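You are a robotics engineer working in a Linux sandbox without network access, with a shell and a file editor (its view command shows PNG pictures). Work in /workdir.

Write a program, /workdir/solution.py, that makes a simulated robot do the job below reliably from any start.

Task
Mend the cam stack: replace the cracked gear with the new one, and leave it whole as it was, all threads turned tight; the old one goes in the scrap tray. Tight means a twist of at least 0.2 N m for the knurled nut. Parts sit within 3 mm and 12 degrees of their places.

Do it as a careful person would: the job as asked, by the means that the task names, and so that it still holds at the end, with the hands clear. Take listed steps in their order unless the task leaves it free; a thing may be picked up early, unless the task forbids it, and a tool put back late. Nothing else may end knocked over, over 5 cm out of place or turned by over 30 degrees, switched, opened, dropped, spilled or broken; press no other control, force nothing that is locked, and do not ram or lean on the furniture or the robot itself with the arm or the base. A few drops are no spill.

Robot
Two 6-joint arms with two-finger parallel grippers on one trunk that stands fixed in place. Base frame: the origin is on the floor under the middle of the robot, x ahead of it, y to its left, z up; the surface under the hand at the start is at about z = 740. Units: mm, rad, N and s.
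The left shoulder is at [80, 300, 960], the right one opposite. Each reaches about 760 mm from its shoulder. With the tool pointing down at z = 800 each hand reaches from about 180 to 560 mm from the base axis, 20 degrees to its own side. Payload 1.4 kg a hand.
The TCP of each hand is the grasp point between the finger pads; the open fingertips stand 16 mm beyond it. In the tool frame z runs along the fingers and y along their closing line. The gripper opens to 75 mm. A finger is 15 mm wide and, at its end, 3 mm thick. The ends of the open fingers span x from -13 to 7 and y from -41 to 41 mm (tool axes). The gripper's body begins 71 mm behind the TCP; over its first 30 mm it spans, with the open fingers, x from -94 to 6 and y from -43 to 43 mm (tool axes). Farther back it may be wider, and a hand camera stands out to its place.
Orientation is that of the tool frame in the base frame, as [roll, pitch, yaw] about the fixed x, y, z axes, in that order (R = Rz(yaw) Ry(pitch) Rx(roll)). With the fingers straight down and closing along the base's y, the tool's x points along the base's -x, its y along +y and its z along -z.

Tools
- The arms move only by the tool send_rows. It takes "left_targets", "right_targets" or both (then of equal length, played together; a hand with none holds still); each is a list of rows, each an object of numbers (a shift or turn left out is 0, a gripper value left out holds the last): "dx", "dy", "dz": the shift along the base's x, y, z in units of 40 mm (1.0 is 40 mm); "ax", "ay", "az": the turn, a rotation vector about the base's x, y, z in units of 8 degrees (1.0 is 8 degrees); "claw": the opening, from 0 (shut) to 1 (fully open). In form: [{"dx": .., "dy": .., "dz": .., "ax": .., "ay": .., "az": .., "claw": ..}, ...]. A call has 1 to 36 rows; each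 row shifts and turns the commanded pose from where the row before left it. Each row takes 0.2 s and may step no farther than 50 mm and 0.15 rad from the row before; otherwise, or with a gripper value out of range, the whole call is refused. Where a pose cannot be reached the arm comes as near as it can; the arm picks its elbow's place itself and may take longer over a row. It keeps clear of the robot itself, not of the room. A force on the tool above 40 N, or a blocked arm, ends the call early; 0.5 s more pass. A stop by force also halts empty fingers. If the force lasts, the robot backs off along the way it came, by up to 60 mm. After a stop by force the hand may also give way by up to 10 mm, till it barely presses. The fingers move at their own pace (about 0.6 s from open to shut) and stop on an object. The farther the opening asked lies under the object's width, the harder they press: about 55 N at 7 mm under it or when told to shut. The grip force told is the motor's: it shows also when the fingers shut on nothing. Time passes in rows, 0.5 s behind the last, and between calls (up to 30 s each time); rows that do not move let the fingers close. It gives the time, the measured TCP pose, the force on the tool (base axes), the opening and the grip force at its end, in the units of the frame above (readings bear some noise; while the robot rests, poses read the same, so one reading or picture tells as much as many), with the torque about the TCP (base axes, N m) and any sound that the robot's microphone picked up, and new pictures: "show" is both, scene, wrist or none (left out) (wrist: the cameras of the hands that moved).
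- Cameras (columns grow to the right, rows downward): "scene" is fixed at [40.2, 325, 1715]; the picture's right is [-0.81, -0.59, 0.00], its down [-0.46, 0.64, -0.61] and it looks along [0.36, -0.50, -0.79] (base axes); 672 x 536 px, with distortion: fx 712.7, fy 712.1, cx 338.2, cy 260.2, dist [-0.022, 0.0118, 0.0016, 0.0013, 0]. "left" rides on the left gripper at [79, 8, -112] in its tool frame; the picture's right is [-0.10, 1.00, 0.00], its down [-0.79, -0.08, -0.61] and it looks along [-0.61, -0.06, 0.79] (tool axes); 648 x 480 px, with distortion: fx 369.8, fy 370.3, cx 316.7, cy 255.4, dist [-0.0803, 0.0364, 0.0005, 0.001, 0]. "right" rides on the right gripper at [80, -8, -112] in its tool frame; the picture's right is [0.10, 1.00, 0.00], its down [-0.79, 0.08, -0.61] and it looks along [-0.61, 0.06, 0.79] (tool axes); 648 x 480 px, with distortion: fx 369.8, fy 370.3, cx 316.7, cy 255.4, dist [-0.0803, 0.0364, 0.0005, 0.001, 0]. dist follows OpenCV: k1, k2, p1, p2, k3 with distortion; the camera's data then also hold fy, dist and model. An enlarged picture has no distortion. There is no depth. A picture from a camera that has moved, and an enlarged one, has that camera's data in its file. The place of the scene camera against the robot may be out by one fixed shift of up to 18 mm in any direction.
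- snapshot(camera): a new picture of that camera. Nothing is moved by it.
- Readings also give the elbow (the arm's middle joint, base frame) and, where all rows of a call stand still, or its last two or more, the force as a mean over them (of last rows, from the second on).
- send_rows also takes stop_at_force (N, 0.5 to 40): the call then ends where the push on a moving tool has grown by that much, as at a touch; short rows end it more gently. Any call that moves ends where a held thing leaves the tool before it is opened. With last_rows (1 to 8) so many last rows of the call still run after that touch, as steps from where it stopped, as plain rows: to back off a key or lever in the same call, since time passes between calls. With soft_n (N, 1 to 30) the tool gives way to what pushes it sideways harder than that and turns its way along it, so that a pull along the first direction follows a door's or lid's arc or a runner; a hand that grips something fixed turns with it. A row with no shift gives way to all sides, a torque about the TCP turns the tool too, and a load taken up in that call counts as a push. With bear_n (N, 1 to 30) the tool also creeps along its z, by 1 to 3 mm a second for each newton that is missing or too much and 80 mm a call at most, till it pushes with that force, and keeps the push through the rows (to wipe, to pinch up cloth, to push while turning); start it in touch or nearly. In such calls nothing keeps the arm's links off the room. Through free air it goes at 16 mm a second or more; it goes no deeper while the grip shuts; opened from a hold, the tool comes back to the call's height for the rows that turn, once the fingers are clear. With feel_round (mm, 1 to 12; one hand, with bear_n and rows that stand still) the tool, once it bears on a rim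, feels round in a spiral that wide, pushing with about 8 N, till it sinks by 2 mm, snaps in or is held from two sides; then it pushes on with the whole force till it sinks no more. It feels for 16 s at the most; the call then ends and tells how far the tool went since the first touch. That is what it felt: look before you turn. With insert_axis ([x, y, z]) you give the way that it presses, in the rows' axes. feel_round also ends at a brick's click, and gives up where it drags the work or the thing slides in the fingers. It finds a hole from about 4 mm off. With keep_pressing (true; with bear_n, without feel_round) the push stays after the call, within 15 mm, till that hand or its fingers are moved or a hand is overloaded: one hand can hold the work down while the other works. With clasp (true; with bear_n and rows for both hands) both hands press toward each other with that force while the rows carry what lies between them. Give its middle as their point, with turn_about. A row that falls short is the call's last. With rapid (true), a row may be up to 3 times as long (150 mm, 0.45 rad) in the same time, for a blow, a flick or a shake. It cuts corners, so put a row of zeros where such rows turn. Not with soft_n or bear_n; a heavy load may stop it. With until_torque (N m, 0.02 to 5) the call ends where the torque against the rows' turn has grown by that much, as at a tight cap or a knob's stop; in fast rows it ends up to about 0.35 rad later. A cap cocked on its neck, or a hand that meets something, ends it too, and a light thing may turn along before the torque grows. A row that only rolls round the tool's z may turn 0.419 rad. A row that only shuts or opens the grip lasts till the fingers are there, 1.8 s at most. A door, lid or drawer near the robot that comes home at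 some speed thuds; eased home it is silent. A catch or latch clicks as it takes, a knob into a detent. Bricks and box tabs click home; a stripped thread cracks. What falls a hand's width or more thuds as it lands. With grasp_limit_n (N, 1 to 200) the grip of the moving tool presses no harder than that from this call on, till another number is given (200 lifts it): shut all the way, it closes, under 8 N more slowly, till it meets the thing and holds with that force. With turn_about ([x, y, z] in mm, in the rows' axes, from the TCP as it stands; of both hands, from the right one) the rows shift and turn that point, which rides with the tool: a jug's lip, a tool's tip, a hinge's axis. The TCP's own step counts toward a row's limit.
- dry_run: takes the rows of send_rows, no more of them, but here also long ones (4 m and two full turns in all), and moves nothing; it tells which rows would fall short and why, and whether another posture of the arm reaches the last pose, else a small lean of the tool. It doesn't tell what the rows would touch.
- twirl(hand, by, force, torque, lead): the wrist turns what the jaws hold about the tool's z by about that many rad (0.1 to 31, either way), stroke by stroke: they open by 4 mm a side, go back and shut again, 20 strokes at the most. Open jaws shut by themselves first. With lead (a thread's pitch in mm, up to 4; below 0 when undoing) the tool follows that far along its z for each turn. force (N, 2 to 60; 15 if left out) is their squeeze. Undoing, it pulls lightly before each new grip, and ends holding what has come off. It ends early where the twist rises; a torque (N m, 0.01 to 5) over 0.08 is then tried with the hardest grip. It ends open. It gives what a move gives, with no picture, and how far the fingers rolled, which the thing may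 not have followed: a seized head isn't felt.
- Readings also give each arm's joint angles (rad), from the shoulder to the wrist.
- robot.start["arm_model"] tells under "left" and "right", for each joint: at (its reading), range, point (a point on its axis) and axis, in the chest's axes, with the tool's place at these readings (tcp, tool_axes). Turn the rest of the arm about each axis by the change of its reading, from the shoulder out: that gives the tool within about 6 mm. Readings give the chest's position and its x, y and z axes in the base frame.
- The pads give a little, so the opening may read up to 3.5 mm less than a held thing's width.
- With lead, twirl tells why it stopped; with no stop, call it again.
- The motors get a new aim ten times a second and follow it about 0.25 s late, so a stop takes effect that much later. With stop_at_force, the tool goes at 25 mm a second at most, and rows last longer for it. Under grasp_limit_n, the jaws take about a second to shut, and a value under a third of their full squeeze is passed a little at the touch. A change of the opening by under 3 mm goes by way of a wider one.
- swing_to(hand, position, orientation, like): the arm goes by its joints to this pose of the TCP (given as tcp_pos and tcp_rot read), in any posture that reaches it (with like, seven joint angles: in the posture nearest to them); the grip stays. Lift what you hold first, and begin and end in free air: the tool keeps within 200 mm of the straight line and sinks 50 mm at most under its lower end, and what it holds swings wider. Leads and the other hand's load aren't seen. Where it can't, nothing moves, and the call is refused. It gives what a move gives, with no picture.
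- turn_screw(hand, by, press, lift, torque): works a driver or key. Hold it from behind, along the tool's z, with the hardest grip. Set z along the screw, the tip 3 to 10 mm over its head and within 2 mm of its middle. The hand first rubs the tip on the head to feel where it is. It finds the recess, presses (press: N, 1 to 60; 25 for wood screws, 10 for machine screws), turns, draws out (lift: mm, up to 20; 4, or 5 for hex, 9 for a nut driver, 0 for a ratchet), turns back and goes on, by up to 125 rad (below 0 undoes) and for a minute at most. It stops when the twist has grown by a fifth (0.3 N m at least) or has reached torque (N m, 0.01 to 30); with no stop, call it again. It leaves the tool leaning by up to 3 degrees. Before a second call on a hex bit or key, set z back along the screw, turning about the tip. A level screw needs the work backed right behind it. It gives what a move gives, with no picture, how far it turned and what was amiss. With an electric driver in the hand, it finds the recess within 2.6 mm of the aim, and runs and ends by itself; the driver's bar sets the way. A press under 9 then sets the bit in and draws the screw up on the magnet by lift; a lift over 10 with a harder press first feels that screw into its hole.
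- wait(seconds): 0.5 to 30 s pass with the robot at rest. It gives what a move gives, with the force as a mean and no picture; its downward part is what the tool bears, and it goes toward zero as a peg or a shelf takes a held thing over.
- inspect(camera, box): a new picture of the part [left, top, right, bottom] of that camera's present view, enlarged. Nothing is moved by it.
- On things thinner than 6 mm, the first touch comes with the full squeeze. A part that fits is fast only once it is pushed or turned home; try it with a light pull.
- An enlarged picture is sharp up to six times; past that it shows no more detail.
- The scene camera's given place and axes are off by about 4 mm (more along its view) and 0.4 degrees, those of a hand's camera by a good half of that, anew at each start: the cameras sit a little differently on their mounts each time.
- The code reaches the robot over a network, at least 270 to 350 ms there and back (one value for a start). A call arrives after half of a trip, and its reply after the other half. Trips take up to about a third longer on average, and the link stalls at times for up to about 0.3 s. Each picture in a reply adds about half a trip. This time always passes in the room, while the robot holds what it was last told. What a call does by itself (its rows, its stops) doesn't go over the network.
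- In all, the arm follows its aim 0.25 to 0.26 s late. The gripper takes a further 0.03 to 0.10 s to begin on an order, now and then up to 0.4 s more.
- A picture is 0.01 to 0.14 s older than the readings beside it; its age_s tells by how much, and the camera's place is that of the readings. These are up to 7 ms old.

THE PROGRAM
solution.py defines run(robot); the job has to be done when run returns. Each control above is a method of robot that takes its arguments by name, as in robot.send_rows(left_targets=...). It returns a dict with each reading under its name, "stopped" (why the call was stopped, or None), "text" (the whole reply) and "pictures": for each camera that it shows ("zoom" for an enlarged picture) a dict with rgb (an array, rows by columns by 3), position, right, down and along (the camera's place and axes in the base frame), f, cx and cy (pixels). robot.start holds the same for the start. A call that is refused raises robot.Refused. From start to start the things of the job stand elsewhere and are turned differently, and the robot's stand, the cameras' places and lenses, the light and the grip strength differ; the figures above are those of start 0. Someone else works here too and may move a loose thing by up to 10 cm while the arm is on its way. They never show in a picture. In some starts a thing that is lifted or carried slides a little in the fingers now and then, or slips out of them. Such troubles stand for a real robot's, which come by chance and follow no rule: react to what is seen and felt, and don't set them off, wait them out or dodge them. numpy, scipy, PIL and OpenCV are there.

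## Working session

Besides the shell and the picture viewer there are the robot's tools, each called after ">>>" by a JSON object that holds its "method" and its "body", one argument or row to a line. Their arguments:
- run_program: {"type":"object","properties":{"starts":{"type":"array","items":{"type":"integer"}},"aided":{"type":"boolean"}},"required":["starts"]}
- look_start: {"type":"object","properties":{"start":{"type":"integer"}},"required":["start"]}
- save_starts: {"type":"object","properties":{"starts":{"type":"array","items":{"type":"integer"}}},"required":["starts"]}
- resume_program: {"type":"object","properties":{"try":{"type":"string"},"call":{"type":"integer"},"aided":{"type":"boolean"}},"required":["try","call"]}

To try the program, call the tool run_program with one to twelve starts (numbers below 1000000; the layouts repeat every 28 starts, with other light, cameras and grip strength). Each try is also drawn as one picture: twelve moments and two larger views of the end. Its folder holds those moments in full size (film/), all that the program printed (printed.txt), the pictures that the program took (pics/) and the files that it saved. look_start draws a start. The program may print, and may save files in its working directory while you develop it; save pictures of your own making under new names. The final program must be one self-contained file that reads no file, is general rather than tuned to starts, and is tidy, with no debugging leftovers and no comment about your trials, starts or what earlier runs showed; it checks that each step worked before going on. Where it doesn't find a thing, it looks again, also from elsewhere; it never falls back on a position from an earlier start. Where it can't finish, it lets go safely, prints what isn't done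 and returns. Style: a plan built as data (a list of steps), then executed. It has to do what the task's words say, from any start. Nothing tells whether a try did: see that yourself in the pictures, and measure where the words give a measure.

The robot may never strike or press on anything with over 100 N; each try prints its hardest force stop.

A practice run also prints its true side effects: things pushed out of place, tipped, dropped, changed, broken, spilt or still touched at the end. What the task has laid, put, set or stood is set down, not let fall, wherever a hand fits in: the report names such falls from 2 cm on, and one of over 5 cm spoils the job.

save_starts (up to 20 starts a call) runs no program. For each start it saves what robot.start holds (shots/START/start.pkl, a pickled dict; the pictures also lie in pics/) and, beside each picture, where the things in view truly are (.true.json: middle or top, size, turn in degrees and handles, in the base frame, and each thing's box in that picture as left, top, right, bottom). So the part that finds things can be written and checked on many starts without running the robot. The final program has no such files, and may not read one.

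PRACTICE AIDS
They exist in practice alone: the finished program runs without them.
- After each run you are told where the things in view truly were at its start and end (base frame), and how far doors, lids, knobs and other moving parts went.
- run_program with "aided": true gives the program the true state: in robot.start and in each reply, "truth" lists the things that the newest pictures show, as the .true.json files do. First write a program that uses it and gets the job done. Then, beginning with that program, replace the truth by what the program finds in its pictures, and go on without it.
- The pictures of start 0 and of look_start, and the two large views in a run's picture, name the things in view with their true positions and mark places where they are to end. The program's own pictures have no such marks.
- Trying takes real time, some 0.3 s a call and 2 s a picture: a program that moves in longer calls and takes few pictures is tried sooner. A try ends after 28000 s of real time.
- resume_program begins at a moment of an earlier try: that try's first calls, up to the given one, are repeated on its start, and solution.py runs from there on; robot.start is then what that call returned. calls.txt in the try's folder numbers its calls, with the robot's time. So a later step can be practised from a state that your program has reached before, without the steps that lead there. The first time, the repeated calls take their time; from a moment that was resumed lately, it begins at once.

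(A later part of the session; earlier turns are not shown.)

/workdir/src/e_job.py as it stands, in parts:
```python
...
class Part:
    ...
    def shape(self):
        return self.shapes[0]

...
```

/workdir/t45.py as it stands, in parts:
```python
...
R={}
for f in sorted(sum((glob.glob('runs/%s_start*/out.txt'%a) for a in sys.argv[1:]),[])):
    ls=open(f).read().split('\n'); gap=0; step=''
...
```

>>> {"method": "run_program", "body": {
  "starts": [200,201,202,203,204,205,206,207,208,209,210,211]
}}

```text
start 200: the program ran to its end; ended at 1044 s after 650 calls; force stops 0; side effects: none; picture: runs/035_start200/film.png
truly, at the start (base frame, mm): new gear middle [402.0, 39.0, 748.0], turned 121.0 degrees; pattern cam middle [464.0, -80.0, 795.0], turned -90.0 degrees; pattern cam middle [464.0, -81.0, 805.0], turned -90.0 degrees; pattern cam middle [464.0, -80.0, 815.0], turned -90.0 degrees; pattern cam middle [464.0, -80.0, 825.0], turned -90.0 degrees; pattern cam middle [464.0, -80.0, 835.0], turned -90.0 degrees; pattern cam middle [464.0, -81.0, 845.0], turned -90.0 degrees; pressure plate middle [464.0, -80.0, 854.0], turned -90.0 degrees; knurled nut middle [464.0, -80.0, 865.0], turned -90.0 degrees; cracked gear middle [464.0, -80.0, 782.0], turned -90.0 degrees; scrap top [577.0, 101.0, 744.0], turned -83.0 degrees; thick washer middle [419.0, 193.0, 744.0], turned -90.0 degrees; thick washer middle [474.0, 193.0, 744.0], turned -90.0 degrees; top end bell middle [449.0, 300.0, 764.0], turned -90.0 degrees; brush cartridge middle [549.0, 185.0, 750.0], turned -90.0 degrees; brush cartridge middle [549.0, 240.0, 750.0], turned -90.0 degrees
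truly, at the end (base frame, mm): new gear middle [465.0, -80.0, 782.0], turned -90.0 degrees; pattern cam middle [465.0, -80.0, 795.0], turned -90.0 degrees; pattern cam middle [464.0, -82.0, 805.0], turned -90.0 degrees; pattern cam middle [464.0, -81.0, 815.0], turned -91.0 degrees; pattern cam middle [464.0, -80.0, 825.0], turned -90.0 degrees; pattern cam middle [464.0, -80.0, 835.0], turned -90.0 degrees; pattern cam middle [464.0, -81.0, 845.0], turned -90.0 degrees; pressure plate middle [464.0, -80.0, 854.0], turned -87.0 degrees; knurled nut middle [464.0, -80.0, 865.0], turned -110.0 degrees; cracked gear middle [582.0, 100.0, 752.0], turned -58.0 degrees; scrap top [577.0, 101.0, 744.0], turned -83.0 degrees; top end bell middle [449.0, 300.0, 764.0], turned -90.0 degrees; thick washer middle [419.0, 193.0, 744.0], turned -90.0 degrees; thick washer middle [474.0, 193.0, 744.0], turned -90.0 degrees; thumb nut middle [549.0, 360.0, 747.0], turned -90.0 degrees; thumb nut middle [549.0, 300.0, 747.0], turned -90.0 degrees
The cam stack is mended.

start 201: the program ran to its end; ended at 1067 s after 630 calls; force stops 0; side effects: none; picture: runs/035_start201/film.png
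truly, at the start (base frame, mm): new gear middle [316.0, 49.0, 748.0], turned 124.0 degrees; pattern cam middle [464.0, -80.0, 795.0], turned -90.0 degrees; pattern cam middle [464.0, -81.0, 805.0], turned -90.0 degrees; pattern cam middle [464.0, -80.0, 815.0], turned -90.0 degrees; pattern cam middle [464.0, -80.0, 825.0], turned -90.0 degrees; pattern cam middle [464.0, -80.0, 835.0], turned -90.0 degrees; pattern cam middle [464.0, -81.0, 845.0], turned -90.0 degrees; pressure plate middle [464.0, -80.0, 854.0], turned -90.0 degrees; knurled nut middle [464.0, -80.0, 865.0], turned -90.0 degrees; cracked gear middle [464.0, -80.0, 782.0], turned -90.0 degrees; scrap top [532.0, 90.0, 744.0], turned -116.0 degrees; thick washer middle [419.0, 193.0, 744.0], turned -90.0 degrees; thick washer middle [474.0, 193.0, 744.0], turned -90.0 degrees; top end bell middle [449.0, 300.0, 764.0], turned -90.0 degrees; scrap tray middle [532.0, 90.0, 751.0], turned -116.0 degrees; brush cartridge middle [549.0, 185.0, 750.0], turned -90.0 degrees
truly, at the end (base frame, mm): new gear middle [464.0, -80.0, 782.0], turned -90.0 degrees; pattern cam middle [464.0, -80.0, 795.0], turned -90.0 degrees; pattern cam middle [464.0, -82.0, 805.0], turned -90.0 degrees; pattern cam middle [464.0, -80.0, 815.0], turned -90.0 degrees; pattern cam middle [464.0, -80.0, 825.0], turned -90.0 degrees; pattern cam middle [464.0, -80.0, 835.0], turned -90.0 degrees; pattern cam middle [464.0, -81.0, 845.0], turned -90.0 degrees; pressure plate middle [464.0, -80.0, 854.0], turned -83.0 degrees; knurled nut middle [464.0, -80.0, 865.0], turned -111.0 degrees; cracked gear middle [536.0, 87.0, 752.0], turned -89.0 degrees; scrap top [532.0, 90.0, 744.0], turned -116.0 degrees; top end bell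 middle [449.0, 300.0, 764.0], turned -90.0 degrees; thick washer middle [419.0, 193.0, 744.0], turned -90.0 degrees; thick washer middle [474.0, 193.0, 744.0], turned -90.0 degrees; scrap tray middle [532.0, 90.0, 751.0], turned -116.0 degrees; thumb nut middle [549.0, 360.0, 747.0], turned -90.0 degrees
The cam stack is mended.

start 202: the program ran to its end; ended at 992 s after 625 calls; force stops 0; side effects: none; picture: runs/035_start202/film.png
truly, at the start (base frame, mm): new gear middle [366.0, 8.0, 748.0], turned -87.0 degrees; pattern cam middle [464.0, -80.0, 795.0], turned -90.0 degrees; pattern cam middle [464.0, -81.0, 805.0], turned -90.0 degrees; pattern cam middle [464.0, -80.0, 815.0], turned -90.0 degrees; pattern cam middle [464.0, -80.0, 825.0], turned -90.0 degrees; pattern cam middle [464.0, -80.0, 835.0], turned -90.0 degrees; pattern cam middle [464.0, -81.0, 845.0], turned -90.0 degrees; pressure plate middle [464.0, -80.0, 854.0], turned -90.0 degrees; knurled nut middle [464.0, -80.0, 865.0], turned -90.0 degrees; cracked gear middle [464.0, -80.0, 782.0], turned -90.0 degrees; scrap top [590.0, 5.0, 744.0], turned -63.0 degrees; top end bell middle [449.0, 300.0, 764.0], turned -90.0 degrees; thick washer middle [419.0, 193.0, 744.0], turned -90.0 degrees; thick washer middle [474.0, 193.0, 744.0], turned -90.0 degrees; thumb nut middle [549.0, 300.0, 747.0], turned -90.0 degrees; brush cartridge middle [549.0, 240.0, 750.0], turned -90.0 degrees
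truly, at the end (base frame, mm): new gear middle [464.0, -80.0, 782.0], turned -90.0 degrees; pattern cam middle [464.0, -80.0, 795.0], turned -90.0 degrees; pattern cam middle [464.0, -81.0, 805.0], turned -90.0 degrees; pattern cam middle [464.0, -80.0, 815.0], turned -90.0 degrees; pattern cam middle [464.0, -80.0, 825.0], turned -90.0 degrees; pattern cam middle [464.0, -80.0, 835.0], turned -90.0 degrees; pattern cam middle [464.0, -81.0, 845.0], turned -90.0 degrees; pressure plate middle [464.0, -80.0, 854.0], turned -83.0 degrees; knurled nut middle [464.0, -80.0, 865.0], turned -70.0 degrees; cracked gear middle [589.0, 5.0, 752.0], turned -90.0 degrees; scrap top [590.0, 5.0, 744.0], turned -63.0 degrees; top end bell middle [449.0, 300.0, 764.0], turned -90.0 degrees; thick washer middle [419.0, 193.0, 744.0], turned -90.0 degrees; thick washer middle [474.0, 193.0, 744.0], turned -90.0 degrees; scrap tray middle [590.0, 5.0, 751.0], turned -63.0 degrees; thumb nut middle [549.0, 360.0, 747.0], turned -90.0 degrees
set cam 3 aside: the fingers came to the wrong height on the yellow cam
The cam stack is mended.

start 203: the program ran to its end; ended at 923 s after 572 calls; force stops 0; side effects: none; picture: runs/035_start203/film.png
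truly, at the start (base frame, mm): new gear middle [343.0, -22.0, 748.0], turned -28.0 degrees; pattern cam middle [464.0, -80.0, 795.0], turned -90.0 degrees; pattern cam middle [464.0, -81.0, 805.0], turned -90.0 degrees; pattern cam middle [464.0, -80.0, 815.0], turned -90.0 degrees; pattern cam middle [464.0, -80.0, 825.0], turned -90.0 degrees; pattern cam middle [464.0, -80.0, 835.0], turned -90.0 degrees; pattern cam middle [464.0, -81.0, 845.0], turned -90.0 degrees; pressure plate middle [464.0, -80.0, 854.0], turned -90.0 degrees; knurled nut middle [464.0, -80.0, 865.0], turned -90.0 degrees; cracked gear middle [464.0, -80.0, 782.0], turned -90.0 degrees; scrap top [611.0, 47.0, 744.0], turned -60.0 degrees; top end bell middle [449.0, 300.0, 764.0], turned -90.0 degrees; thick washer middle [419.0, 193.0, 744.0], turned -90.0 degrees; thick washer middle [474.0, 193.0, 744.0], turned -90.0 degrees; thumb nut middle [549.0, 300.0, 747.0], turned -90.0 degrees; brush cartridge middle [549.0, 240.0, 750.0], turned -90.0 degrees
truly, at the end (base frame, mm): new gear middle [464.0, -80.0, 782.0], turned -89.0 degrees; pattern cam middle [464.0, -80.0, 795.0], turned -90.0 degrees; pattern cam middle [465.0, -81.0, 805.0], turned -90.0 degrees; pattern cam middle [465.0, -80.0, 815.0], turned -90.0 degrees; pattern cam middle [465.0, -80.0, 825.0], turned -90.0 degrees; pattern cam middle [464.0, -80.0, 835.0], turned -91.0 degrees; pattern cam middle [465.0, -81.0, 845.0], turned -90.0 degrees; pressure plate middle [464.0, -80.0, 854.0], turned -79.0 degrees; knurled nut middle [464.0, -80.0, 865.0], turned -109.0 degrees; cracked gear middle [615.0, 45.0, 752.0], turned -74.0 degrees; scrap top [611.0, 47.0, 744.0], turned -60.0 degrees; top end bell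 middle [449.0, 300.0, 764.0], turned -90.0 degrees; thick washer middle [419.0, 193.0, 744.0], turned -90.0 degrees; thick washer middle [474.0, 193.0, 744.0], turned -90.0 degrees; thumb nut middle [549.0, 360.0, 747.0], turned -90.0 degrees; thumb nut middle [549.0, 300.0, 747.0], turned -90.0 degrees
The cam stack is mended.

start 204: the program ran to its end; ended at 1125 s after 733 calls; force stops 0; side effects: none; picture: runs/035_start204/film.png
truly, at the start (base frame, mm): new gear middle [420.0, 129.0, 748.0], turned 112.0 degrees; pattern cam middle [464.0, -80.0, 795.0], turned -90.0 degrees; pattern cam middle [464.0, -81.0, 805.0], turned -90.0 degrees; pattern cam middle [464.0, -80.0, 815.0], turned -90.0 degrees; pattern cam middle [464.0, -80.0, 825.0], turned -90.0 degrees; pattern cam middle [464.0, -80.0, 835.0], turned -90.0 degrees; pattern cam middle [464.0, -81.0, 845.0], turned -90.0 degrees; pressure plate middle [464.0, -80.0, 854.0], turned -90.0 degrees; knurled nut middle [464.0, -80.0, 865.0], turned -90.0 degrees; cracked gear middle [464.0, -80.0, 782.0], turned -90.0 degrees; scrap top [568.0, 82.0, 744.0], turned -98.0 degrees; top end bell middle [449.0, 300.0, 764.0], turned -90.0 degrees; thick washer middle [419.0, 193.0, 744.0], turned -90.0 degrees; thick washer middle [474.0, 193.0, 744.0], turned -90.0 degrees; thumb nut middle [549.0, 300.0, 747.0], turned -90.0 degrees; brush cartridge middle [549.0, 240.0, 750.0], turned -90.0 degrees
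truly, at the end (base frame, mm): new gear middle [464.0, -79.0, 782.0], turned -90.0 degrees; pattern cam middle [464.0, -80.0, 795.0], turned -90.0 degrees; pattern cam middle [464.0, -81.0, 805.0], turned -90.0 degrees; pattern cam middle [464.0, -80.0, 815.0], turned -90.0 degrees; pattern cam middle [464.0, -79.0, 825.0], turned -90.0 degrees; pattern cam middle [464.0, -79.0, 835.0], turned -90.0 degrees; pattern cam middle [464.0, -80.0, 845.0], turned -90.0 degrees; pressure plate middle [464.0, -80.0, 854.0], turned -87.0 degrees; knurled nut middle [464.0, -80.0, 865.0], turned -115.0 degrees; cracked gear middle [570.0, 80.0, 752.0], turned -74.0 degrees; scrap top [568.0, 82.0, 744.0], turned -98.0 degrees; top end bell middle [449.0, 300.0, 764.0], turned -90.0 degrees; thick washer middle [419.0, 193.0, 744.0], turned -90.0 degrees; thick washer middle [474.0, 193.0, 744.0], turned -90.0 degrees; thumb nut middle [549.0, 360.0, 747.0], turned -90.0 degrees; thumb nut middle [549.0, 300.0, 747.0], turned -90.0 degrees
set the pressure plate aside: the fingers came to the wrong height on the pressure plate
set cam 3 aside: the yellow cam slipped from the fingers
The cam stack is mended.

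start 205: the program ran to its end; ended at 963 s after 576 calls; force stops 0; side effects: none; picture: runs/035_start205/film.png
truly, at the start (base frame, mm): new gear middle [354.0, -99.0, 748.0], turned -135.0 degrees; pattern cam middle [464.0, -80.0, 795.0], turned -90.0 degrees; pattern cam middle [464.0, -81.0, 805.0], turned -90.0 degrees; pattern cam middle [464.0, -80.0, 815.0], turned -90.0 degrees; pattern cam middle [464.0, -80.0, 825.0], turned -90.0 degrees; pattern cam middle [464.0, -80.0, 835.0], turned -90.0 degrees; pattern cam middle [464.0, -81.0, 845.0], turned -90.0 degrees; pressure plate middle [464.0, -80.0, 854.0], turned -90.0 degrees; knurled nut middle [464.0, -80.0, 865.0], turned -90.0 degrees; cracked gear middle [464.0, -80.0, 782.0], turned -90.0 degrees; scrap top [537.0, 78.0, 744.0], turned 179.0 degrees; top end bell middle [449.0, 300.0, 764.0], turned -90.0 degrees; thick washer middle [419.0, 193.0, 744.0], turned -90.0 degrees; thick washer middle [474.0, 193.0, 744.0], turned -90.0 degrees; thumb nut middle [549.0, 300.0, 747.0], turned -90.0 degrees; brush cartridge middle [549.0, 240.0, 750.0], turned -90.0 degrees
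truly, at the end (base frame, mm): new gear middle [464.0, -80.0, 782.0], turned -89.0 degrees; pattern cam middle [464.0, -80.0, 795.0], turned -90.0 degrees; pattern cam middle [464.0, -81.0, 805.0], turned -90.0 degrees; pattern cam middle [464.0, -80.0, 815.0], turned -89.0 degrees; pattern cam middle [464.0, -80.0, 825.0], turned -89.0 degrees; pattern cam middle [464.0, -80.0, 835.0], turned -90.0 degrees; pattern cam middle [464.0, -81.0, 845.0], turned -90.0 degrees; pressure plate middle [464.0, -80.0, 854.0], turned -80.0 degrees; knurled nut middle [464.0, -80.0, 865.0], turned -113.0 degrees; cracked gear middle [546.0, 77.0, 752.0], turned -89.0 degrees; scrap top [537.0, 77.0, 744.0], turned 178.0 degrees; top end bell middle [449.0, 300.0, 764.0], turned -90.0 degrees; thick washer middle [419.0, 193.0, 744.0], turned -90.0 degrees; thick washer middle [474.0, 193.0, 744.0], turned -90.0 degrees; scrap tray middle [537.0, 77.0, 751.0], turned 178.0 degrees; thumb nut middle [549.0, 360.0, 747.0], turned -90.0 degrees
set cam 6 aside: the fingers came to the wrong height on the orange cam
The cam stack is mended.

start 206: the program ran to its end; ended at 1061 s after 657 calls; force stops 0; side effects: none; picture: runs/035_start206/film.png
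truly, at the start (base frame, mm): new gear middle [349.0, -2.0, 748.0], turned -137.0 degrees; pattern cam middle [464.0, -130.0, 795.0], turned -90.0 degrees; pattern cam middle [464.0, -131.0, 805.0], turned -90.0 degrees; pattern cam middle [464.0, -130.0, 815.0], turned -90.0 degrees; pattern cam middle [464.0, -130.0, 825.0], turned -90.0 degrees; pattern cam middle [464.0, -130.0, 835.0], turned -90.0 degrees; pattern cam middle [464.0, -131.0, 845.0], turned -90.0 degrees; pressure plate middle [464.0, -130.0, 854.0], turned -90.0 degrees; knurled nut middle [464.0, -130.0, 865.0], turned -90.0 degrees; cracked gear middle [464.0, -130.0, 782.0], turned -90.0 degrees; scrap top [526.0, 47.0, 744.0], turned -82.0 degrees; top end bell middle [449.0, 250.0, 764.0], turned -90.0 degrees; thick washer middle [419.0, 143.0, 744.0], turned -90.0 degrees; thick washer middle [474.0, 143.0, 744.0], turned -90.0 degrees; thumb nut middle [549.0, 310.0, 747.0], turned -90.0 degrees; thumb nut middle [549.0, 250.0, 747.0], turned -90.0 degrees
truly, at the end (base frame, mm): new gear middle [464.0, -130.0, 782.0], turned -90.0 degrees; pattern cam middle [464.0, -130.0, 795.0], turned -90.0 degrees; pattern cam middle [464.0, -131.0, 805.0], turned -90.0 degrees; pattern cam middle [464.0, -130.0, 815.0], turned -90.0 degrees; pattern cam middle [464.0, -130.0, 825.0], turned -90.0 degrees; pattern cam middle [464.0, -130.0, 835.0], turned -90.0 degrees; pattern cam middle [464.0, -130.0, 845.0], turned -90.0 degrees; pressure plate middle [464.0, -130.0, 854.0], turned -82.0 degrees; knurled nut middle [464.0, -130.0, 865.0], turned -101.0 degrees; cracked gear middle [532.0, 44.0, 752.0], turned -90.0 degrees; scrap top [526.0, 47.0, 744.0], turned -82.0 degrees; top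 end bell middle [449.0, 250.0, 764.0], turned -90.0 degrees; thick washer middle [419.0, 143.0, 744.0], turned -90.0 degrees; scrap tray middle [526.0, 47.0, 751.0], turned -82.0 degrees; thumb nut middle [549.0, 310.0, 747.0], turned -90.0 degrees; studded end bell middle [424.0, 565.0, 800.0], turned -90.0 degrees
The cam stack is mended.

start 207: the program ran to its end; ended at 1024 s after 648 calls; force stops 0; side effects: none; picture: runs/035_start207/film.png
truly, at the start (base frame, mm): new gear middle [318.0, -30.0, 748.0], turned 38.0 degrees; pattern cam middle [464.0, -80.0, 795.0], turned -90.0 degrees; pattern cam middle [464.0, -81.0, 805.0], turned -90.0 degrees; pattern cam middle [464.0, -80.0, 815.0], turned -90.0 degrees; pattern cam middle [464.0, -80.0, 825.0], turned -90.0 degrees; pattern cam middle [464.0, -80.0, 835.0], turned -90.0 degrees; pattern cam middle [464.0, -81.0, 845.0], turned -90.0 degrees; pressure plate middle [464.0, -80.0, 854.0], turned -90.0 degrees; knurled nut middle [464.0, -80.0, 865.0], turned -90.0 degrees; cracked gear middle [464.0, -80.0, 782.0], turned -90.0 degrees; scrap top [413.0, 93.0, 744.0], turned 178.0 degrees; top end bell middle [449.0, 300.0, 764.0], turned -90.0 degrees; thick washer middle [419.0, 193.0, 744.0], turned -90.0 degrees; thick washer middle [474.0, 193.0, 744.0], turned -90.0 degrees; scrap tray middle [413.0, 93.0, 751.0], turned 178.0 degrees; thumb nut middle [549.0, 300.0, 747.0], turned -90.0 degrees
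truly, at the end (base frame, mm): new gear middle [464.0, -80.0, 782.0], turned -90.0 degrees; pattern cam middle [464.0, -80.0, 795.0], turned -90.0 degrees; pattern cam middle [465.0, -82.0, 805.0], turned -90.0 degrees; pattern cam middle [464.0, -80.0, 815.0], turned -91.0 degrees; pattern cam middle [465.0, -80.0, 825.0], turned -90.0 degrees; pattern cam middle [464.0, -80.0, 835.0], turned -91.0 degrees; pattern cam middle [464.0, -80.0, 845.0], turned -90.0 degrees; pressure plate middle [464.0, -80.0, 854.0], turned -87.0 degrees; knurled nut middle [464.0, -80.0, 865.0], turned -68.0 degrees; cracked gear middle [415.0, 97.0, 752.0], turned -28.0 degrees; scrap top [413.0, 93.0, 744.0], turned 178.0 degrees; top end bell middle [449.0, 300.0, 764.0], turned -90.0 degrees; scrap tray middle [413.0, 93.0, 751.0], turned 178.0 degrees; thick washer middle [419.0, 193.0, 744.0], turned -90.0 degrees; thick washer middle [474.0, 193.0, 744.0], turned -90.0 degrees; thumb nut middle [549.0, 360.0, 747.0], turned -90.0 degrees
The cam stack is mended.

start 208: the program ran to its end; ended at 996 s after 616 calls; force stops 0; side effects: none; picture: runs/035_start208/film.png
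truly, at the start (base frame, mm): new gear middle [318.0, -33.0, 748.0], turned -77.0 degrees; pattern cam middle [464.0, -80.0, 795.0], turned -90.0 degrees; pattern cam middle [464.0, -81.0, 805.0], turned -90.0 degrees; pattern cam middle [464.0, -80.0, 815.0], turned -90.0 degrees; pattern cam middle [464.0, -80.0, 825.0], turned -90.0 degrees; pattern cam middle [464.0, -80.0, 835.0], turned -90.0 degrees; pattern cam middle [464.0, -81.0, 845.0], turned -90.0 degrees; pressure plate middle [464.0, -80.0, 854.0], turned -90.0 degrees; knurled nut middle [464.0, -80.0, 865.0], turned -90.0 degrees; cracked gear middle [464.0, -80.0, 782.0], turned -90.0 degrees; scrap top [391.0, 101.0, 744.0], turned -24.0 degrees; top end bell middle [449.0, 300.0, 764.0], turned -90.0 degrees; thick washer middle [419.0, 193.0, 744.0], turned -90.0 degrees; thick washer middle [474.0, 193.0, 744.0], turned -90.0 degrees; scrap tray middle [391.0, 101.0, 751.0], turned -24.0 degrees; thumb nut middle [549.0, 300.0, 747.0], turned -90.0 degrees
truly, at the end (base frame, mm): new gear middle [464.0, -80.0, 782.0], turned -91.0 degrees; pattern cam middle [464.0, -80.0, 795.0], turned -90.0 degrees; pattern cam middle [464.0, -82.0, 805.0], turned -90.0 degrees; pattern cam middle [464.0, -79.0, 815.0], turned -90.0 degrees; pattern cam middle [464.0, -79.0, 825.0], turned -90.0 degrees; pattern cam middle [464.0, -80.0, 835.0], turned -90.0 degrees; pattern cam middle [465.0, -81.0, 845.0], turned -90.0 degrees; pressure plate middle [464.0, -80.0, 854.0], turned -81.0 degrees; knurled nut middle [464.0, -80.0, 865.0], turned -107.0 degrees; cracked gear middle [391.0, 98.0, 752.0], turned -44.0 degrees; scrap top [391.0, 101.0, 744.0], turned -24.0 degrees; top end bell middle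 [449.0, 300.0, 764.0], turned -90.0 degrees; scrap tray middle [391.0, 101.0, 751.0], turned -24.0 degrees; thick washer middle [419.0, 193.0, 744.0], turned -90.0 degrees; thick washer middle [474.0, 193.0, 744.0], turned -90.0 degrees; thumb nut middle [549.0, 360.0, 747.0], turned -90.0 degrees
fit the pressure plate: the fingers came to the wrong height on the pressure plate
The cam stack is mended.

start 209: the program ran to its end; ended at 1962 s after 1165 calls; force stops 0; side effects: none; picture: runs/035_start209/film.png
truly, at the start (base frame, mm): new gear middle [353.0, 92.0, 748.0], turned 90.0 degrees; pattern cam middle [464.0, -80.0, 795.0], turned -90.0 degrees; pattern cam middle [464.0, -81.0, 805.0], turned -90.0 degrees; pattern cam middle [464.0, -80.0, 815.0], turned -90.0 degrees; pattern cam middle [464.0, -80.0, 825.0], turned -90.0 degrees; pattern cam middle [464.0, -80.0, 835.0], turned -90.0 degrees; pattern cam middle [464.0, -81.0, 845.0], turned -90.0 degrees; pressure plate middle [464.0, -80.0, 854.0], turned -90.0 degrees; knurled nut middle [464.0, -80.0, 865.0], turned -90.0 degrees; cracked gear middle [464.0, -80.0, 782.0], turned -90.0 degrees; scrap top [589.0, 2.0, 744.0], turned -65.0 degrees; top end bell middle [449.0, 300.0, 764.0], turned -90.0 degrees; thick washer middle [419.0, 193.0, 744.0], turned -90.0 degrees; thick washer middle [474.0, 193.0, 744.0], turned -90.0 degrees; thumb nut middle [549.0, 300.0, 747.0], turned -90.0 degrees; brush cartridge middle [549.0, 240.0, 750.0], turned -90.0 degrees
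truly, at the end (base frame, mm): new gear middle [464.0, -80.0, 782.0], turned -90.0 degrees; pattern cam middle [464.0, -80.0, 795.0], turned -90.0 degrees; pattern cam middle [464.0, -81.0, 805.0], turned -90.0 degrees; pattern cam middle [464.0, -80.0, 815.0], turned -89.0 degrees; pattern cam middle [464.0, -80.0, 825.0], turned -89.0 degrees; pattern cam middle [464.0, -80.0, 835.0], turned -89.0 degrees; pattern cam middle [464.0, -81.0, 845.0], turned -89.0 degrees; pressure plate middle [464.0, -80.0, 854.0], turned -70.0 degrees; knurled nut middle [464.0, -80.0, 865.0], turned -175.0 degrees; cracked gear middle [592.0, 2.0, 752.0], turned -88.0 degrees; scrap top [589.0, 2.0, 744.0], turned -65.0 degrees; top end bell middle [449.0, 300.0, 764.0], turned -90.0 degrees; thick washer middle [419.0, 193.0, 744.0], turned -90.0 degrees; thick washer middle [474.0, 193.0, 744.0], turned -90.0 degrees; scrap tray middle [589.0, 2.0, 751.0], turned -65.0 degrees; thumb nut middle [549.0, 360.0, 747.0], turned -90.0 degrees
The cams were dragged askew, so the stack is built anew.
The cam stack is mended.

start 210: the program ran to its end; ended at 1054 s after 640 calls; force stops 0; side effects: none; picture: runs/035_start210/film.png
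truly, at the start (base frame, mm): new gear middle [374.0, -29.0, 748.0], turned 50.0 degrees; pattern cam middle [464.0, -80.0, 795.0], turned -90.0 degrees; pattern cam middle [464.0, -81.0, 805.0], turned -90.0 degrees; pattern cam middle [464.0, -80.0, 815.0], turned -90.0 degrees; pattern cam middle [464.0, -80.0, 825.0], turned -90.0 degrees; pattern cam middle [464.0, -80.0, 835.0], turned -90.0 degrees; pattern cam middle [464.0, -81.0, 845.0], turned -90.0 degrees; pressure plate middle [464.0, -80.0, 854.0], turned -90.0 degrees; knurled nut middle [464.0, -80.0, 865.0], turned -90.0 degrees; cracked gear middle [464.0, -80.0, 782.0], turned -90.0 degrees; scrap top [543.0, 38.0, 744.0], turned -124.0 degrees; top end bell middle [449.0, 300.0, 764.0], turned -90.0 degrees; thick washer middle [419.0, 193.0, 744.0], turned -90.0 degrees; thick washer middle [474.0, 193.0, 744.0], turned -90.0 degrees; thumb nut middle [549.0, 300.0, 747.0], turned -90.0 degrees; brush cartridge middle [549.0, 240.0, 750.0], turned -90.0 degrees
truly, at the end (base frame, mm): new gear middle [464.0, -80.0, 782.0], turned -90.0 degrees; pattern cam middle [464.0, -80.0, 795.0], turned -90.0 degrees; pattern cam middle [464.0, -82.0, 805.0], turned -91.0 degrees; pattern cam middle [464.0, -80.0, 815.0], turned -89.0 degrees; pattern cam middle [464.0, -80.0, 825.0], turned -90.0 degrees; pattern cam middle [464.0, -80.0, 835.0], turned -89.0 degrees; pattern cam middle [464.0, -81.0, 845.0], turned -90.0 degrees; pressure plate middle [464.0, -80.0, 854.0], turned -81.0 degrees; knurled nut middle [464.0, -80.0, 865.0], turned -67.0 degrees; cracked gear middle [539.0, 29.0, 752.0], turned -103.0 degrees; scrap top [539.0, 34.0, 744.0], turned -125.0 degrees; top end bell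 middle [449.0, 300.0, 764.0], turned -90.0 degrees; thick washer middle [419.0, 193.0, 744.0], turned -90.0 degrees; scrap tray middle [539.0, 34.0, 751.0], turned -125.0 degrees; thick washer middle [474.0, 193.0, 744.0], turned -90.0 degrees; thumb nut middle [549.0, 360.0, 747.0], turned -90.0 degrees
The cam stack is mended.

start 211: the program ran to its end; ended at 1076 s after 675 calls; force stops 0; side effects: none; picture: runs/035_start211/film.png
truly, at the start (base frame, mm): new gear middle [438.0, -90.0, 748.0], turned 112.0 degrees; pattern cam middle [514.0, -180.0, 795.0], turned -90.0 degrees; pattern cam middle [514.0, -181.0, 805.0], turned -90.0 degrees; pattern cam middle [514.0, -180.0, 815.0], turned -90.0 degrees; pattern cam middle [514.0, -180.0, 825.0], turned -90.0 degrees; pattern cam middle [514.0, -180.0, 835.0], turned -90.0 degrees; pattern cam middle [514.0, -181.0, 845.0], turned -90.0 degrees; pressure plate middle [514.0, -180.0, 854.0], turned -90.0 degrees; knurled nut middle [514.0, -180.0, 865.0], turned -90.0 degrees; cracked gear middle [514.0, -180.0, 782.0], turned -90.0 degrees; scrap top [555.0, -33.0, 744.0], turned -78.0 degrees; top end bell middle [499.0, 200.0, 764.0], turned -90.0 degrees; thick washer middle [469.0, 93.0, 744.0], turned -90.0 degrees; studded end bell middle [474.0, 515.0, 800.0], turned -90.0 degrees; thumb nut middle [599.0, 260.0, 747.0], turned -90.0 degrees; thick washer middle [524.0, 93.0, 744.0], turned -90.0 degrees
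truly, at the end (base frame, mm): new gear middle [514.0, -180.0, 782.0], turned -91.0 degrees; pattern cam middle [514.0, -180.0, 795.0], turned -90.0 degrees; pattern cam middle [514.0, -181.0, 805.0], turned -90.0 degrees; pattern cam middle [514.0, -179.0, 815.0], turned -90.0 degrees; pattern cam middle [514.0, -180.0, 825.0], turned -90.0 degrees; pattern cam middle [514.0, -180.0, 835.0], turned -90.0 degrees; pattern cam middle [514.0, -181.0, 845.0], turned -90.0 degrees; pressure plate middle [514.0, -179.0, 854.0], turned -79.0 degrees; knurled nut middle [514.0, -180.0, 865.0], turned -132.0 degrees; cracked gear middle [554.0, -34.0, 752.0], turned -87.0 degrees; scrap top [555.0, -33.0, 744.0], turned -78.0 degrees; scrap tray middle [555.0, -33.0, 751.0], turned -78.0 degrees; top end bell middle [499.0, 200.0, 764.0], turned -90.0 degrees; studded end bell middle [474.0, 515.0, 800.0], turned -90.0 degrees; thick washer middle [469.0, 93.0, 744.0], turned -90.0 degrees; thumb nut middle [599.0, 260.0, 747.0], turned -90.0 degrees
The cam stack is mended.
```

```bash
cd /workdir && cmp solution.py tmp/final_v1.py && echo same; ls runs/035_start209 runs/035_start209/film; ls runs/035_start209/pics | tail -5; ls runs/035_start209/pics | wc -l; for d in runs/035_*; do echo $d; cat $d/printed.txt; done; du -sh runs; df -h . | tail -1
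```

```text
same
runs/035_start209:
calls.txt
film
film.png
pics
printed.txt
solution.py

runs/035_start209/film:
00_0s.png
01_47s.png
02_102s.png
03_174s.png
04_277s.png
05_427s.png
06_691s.png
07_854s.png
08_1053s.png
09_1296s.png
10_1599s.png
11_1962s.png
987_right.png
990_right.json
990_right.png
992_right.json
992_right.png
430
runs/035_start200
The cam stack is mended.
runs/035_start201
The cam stack is mended.
runs/035_start202
set cam 3 aside: the fingers came to the wrong height on the yellow cam
The cam stack is mended.
runs/035_start203
The cam stack is mended.
runs/035_start204
set the pressure plate aside: the fingers came to the wrong height on the pressure plate
set cam 3 aside: the yellow cam slipped from the fingers
The cam stack is mended.
runs/035_start205
set cam 6 aside: the fingers came to the wrong height on the orange cam
The cam stack is mended.
runs/035_start206
The cam stack is mended.
runs/035_start207
The cam stack is mended.
runs/035_start208
fit the pressure plate: the fingers came to the wrong height on the pressure plate
The cam stack is mended.
runs/035_start209
The cams were dragged askew, so the stack is built anew.
The cam stack is mended.
runs/035_start210
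The cam stack is mended.
runs/035_start211
The cam stack is mended.
6.4G	runs
/dev/vda        252G  7.9G   74G  10% /
```

View /workdir/runs/035_start209/film.png

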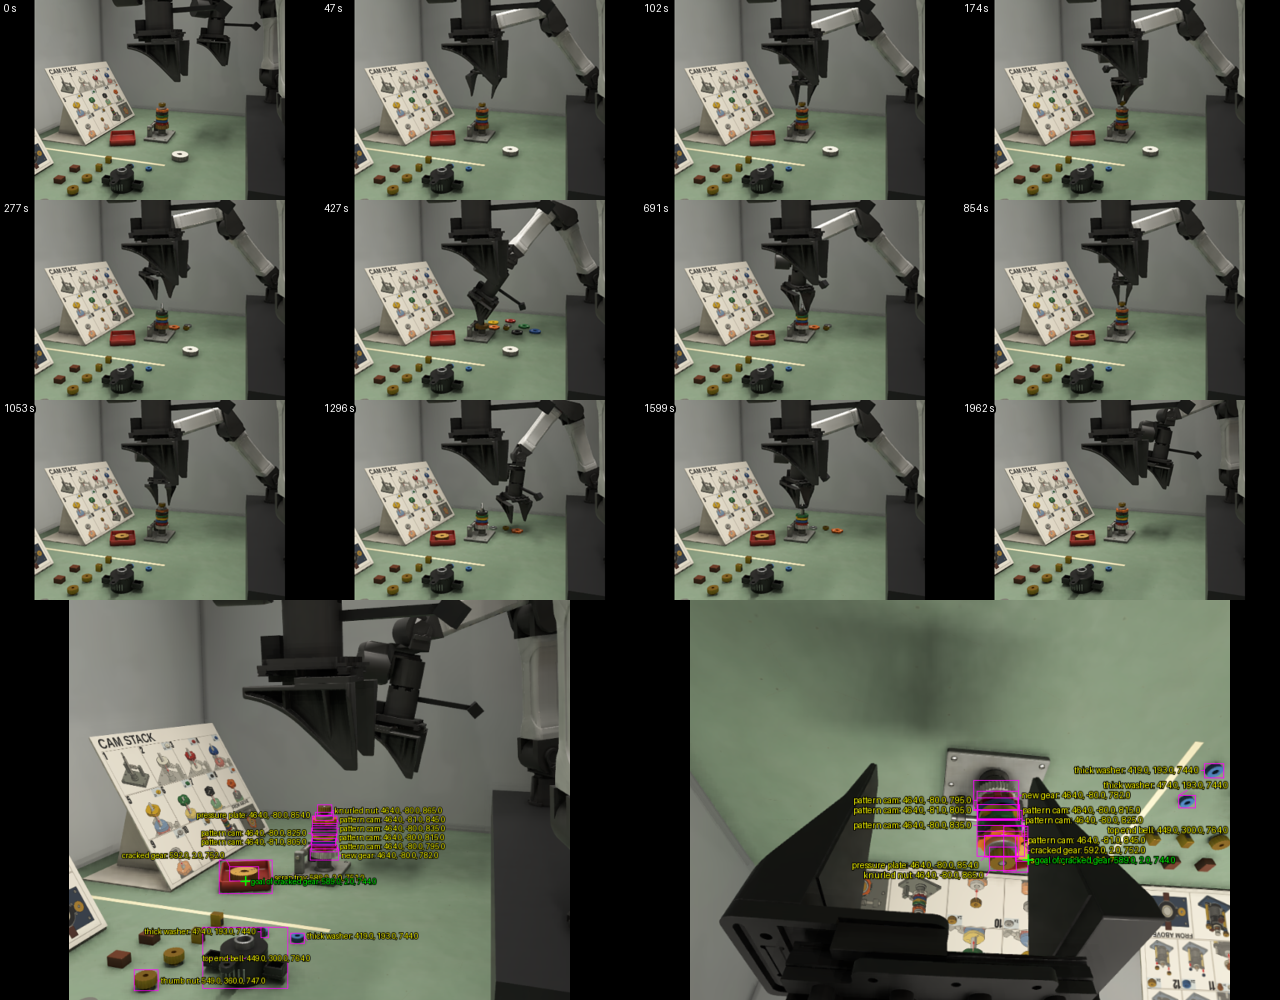

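```bash
cd /workdir && cat > tmp/order.py <<'EOF'
import sys, glob, cv2, numpy as np
tiles=[]
for d in sorted(glob.glob('runs/%s_start*'%sys.argv[1])):
    fs=sorted(glob.glob(d+'/film/*.png'))
    a,b=cv2.imread(fs[0]),cv2.imread(fs[-1])
    h,w=a.shape[:2]
    hsv=cv2.cvtColor(a,cv2.COLOR_BGR2HSV)
    s=w/500
    m=((hsv[...,1]>130)&(hsv[...,2]>40)).astype(np.float32)
    m[:, :int(.42*w)]=0; m[:, int(.7*w):]=0; m[int(.72*h):]=0; m[:int(.35*h)]=0
    k=cv2.blur(m,(int(20*s),int(50*s)))
    y,x=np.unravel_index(k.argmax(),k.shape)
    crop=lambda i: cv2.resize(i[y-int(45*s):y+int(55*s),x-int(25*s):x+int(25*s)],(150,300),interpolation=cv2.INTER_CUBIC)
    t=np.hstack([crop(a),crop(b),np.zeros((300,6,3),np.uint8)])
    t=np.clip(t*1.4,0,255).astype(np.uint8)
    cv2.putText(t,d.split('start')[1],(3,16),0,.55,(255,255,255),2)
    tiles.append(t)
while len(tiles)%4: tiles.append(0*tiles[0])
cv2.imwrite('tmp/order_%s.png'%sys.argv[1],np.vstack([np.hstack(tiles[i:i+4]) for i in range(0,len(tiles),4)]))
print(a.shape)
EOF
python3 tmp/order.py 035
```

```text
(400, 640, 3)
```

View /workdir/tmp/order_035.png

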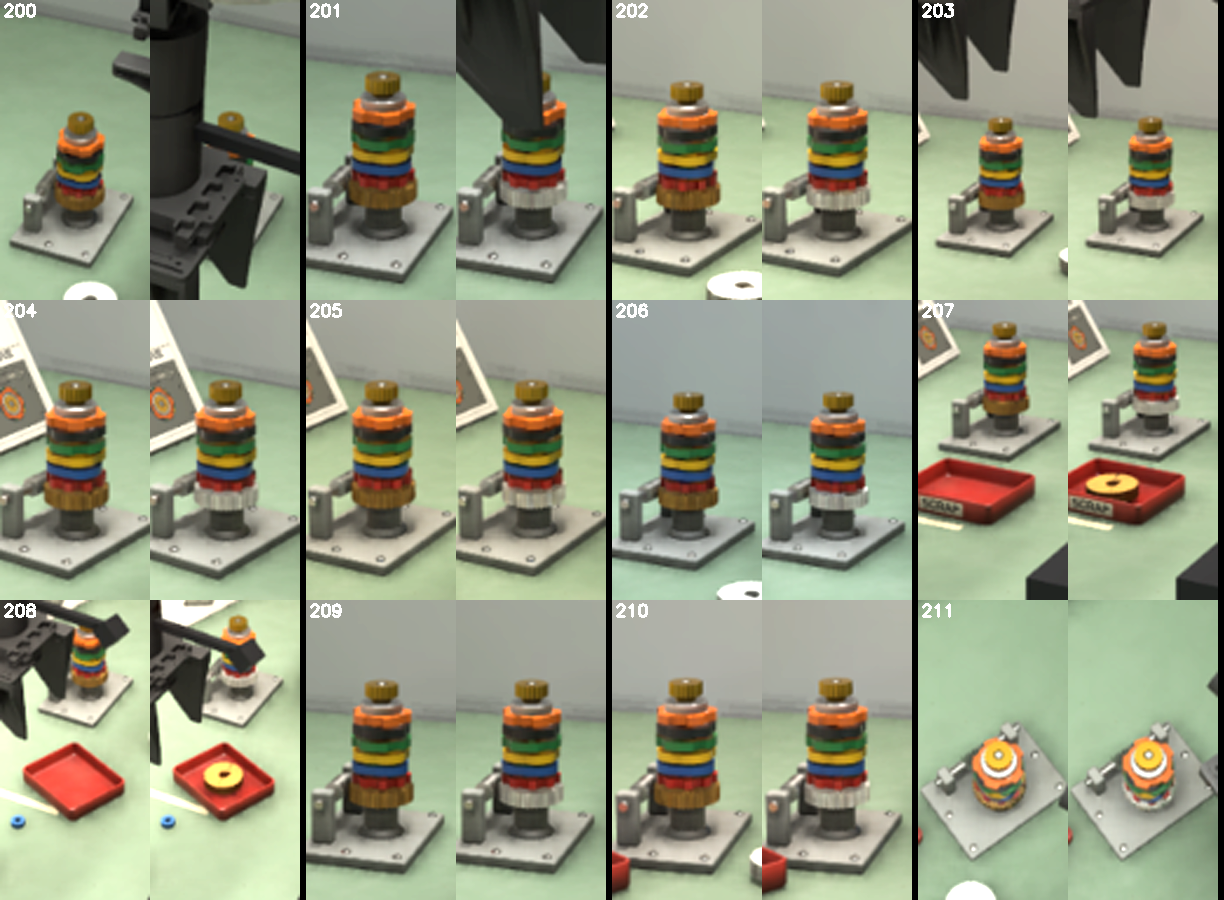

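```bash
cd /workdir && cat > tmp/m2.py <<'EOF'
import sys, glob, cv2, numpy as np, os
rows=[]
for d in sys.argv[1:]:
    fs=sorted(glob.glob('runs/'+d+'/pics/*_right.png'),key=lambda f:int(os.path.basename(f).split('_')[0]))
    t=[]
    for f in (fs[2],fs[-1]):
        i=cv2.imread(f)[100:480,150:500].copy(); cv2.putText(i,d[-3:]+' '+os.path.basename(f)[:4],(3,20),0,.7,(0,255,255),2); t.append(i)
    rows.append(np.vstack(t))
cv2.imwrite('tmp/m2.png',np.hstack(rows))
EOF
python3 tmp/m2.py 035_start200 035_start208 035_start211 035_start209
```

```text
(no output)
```

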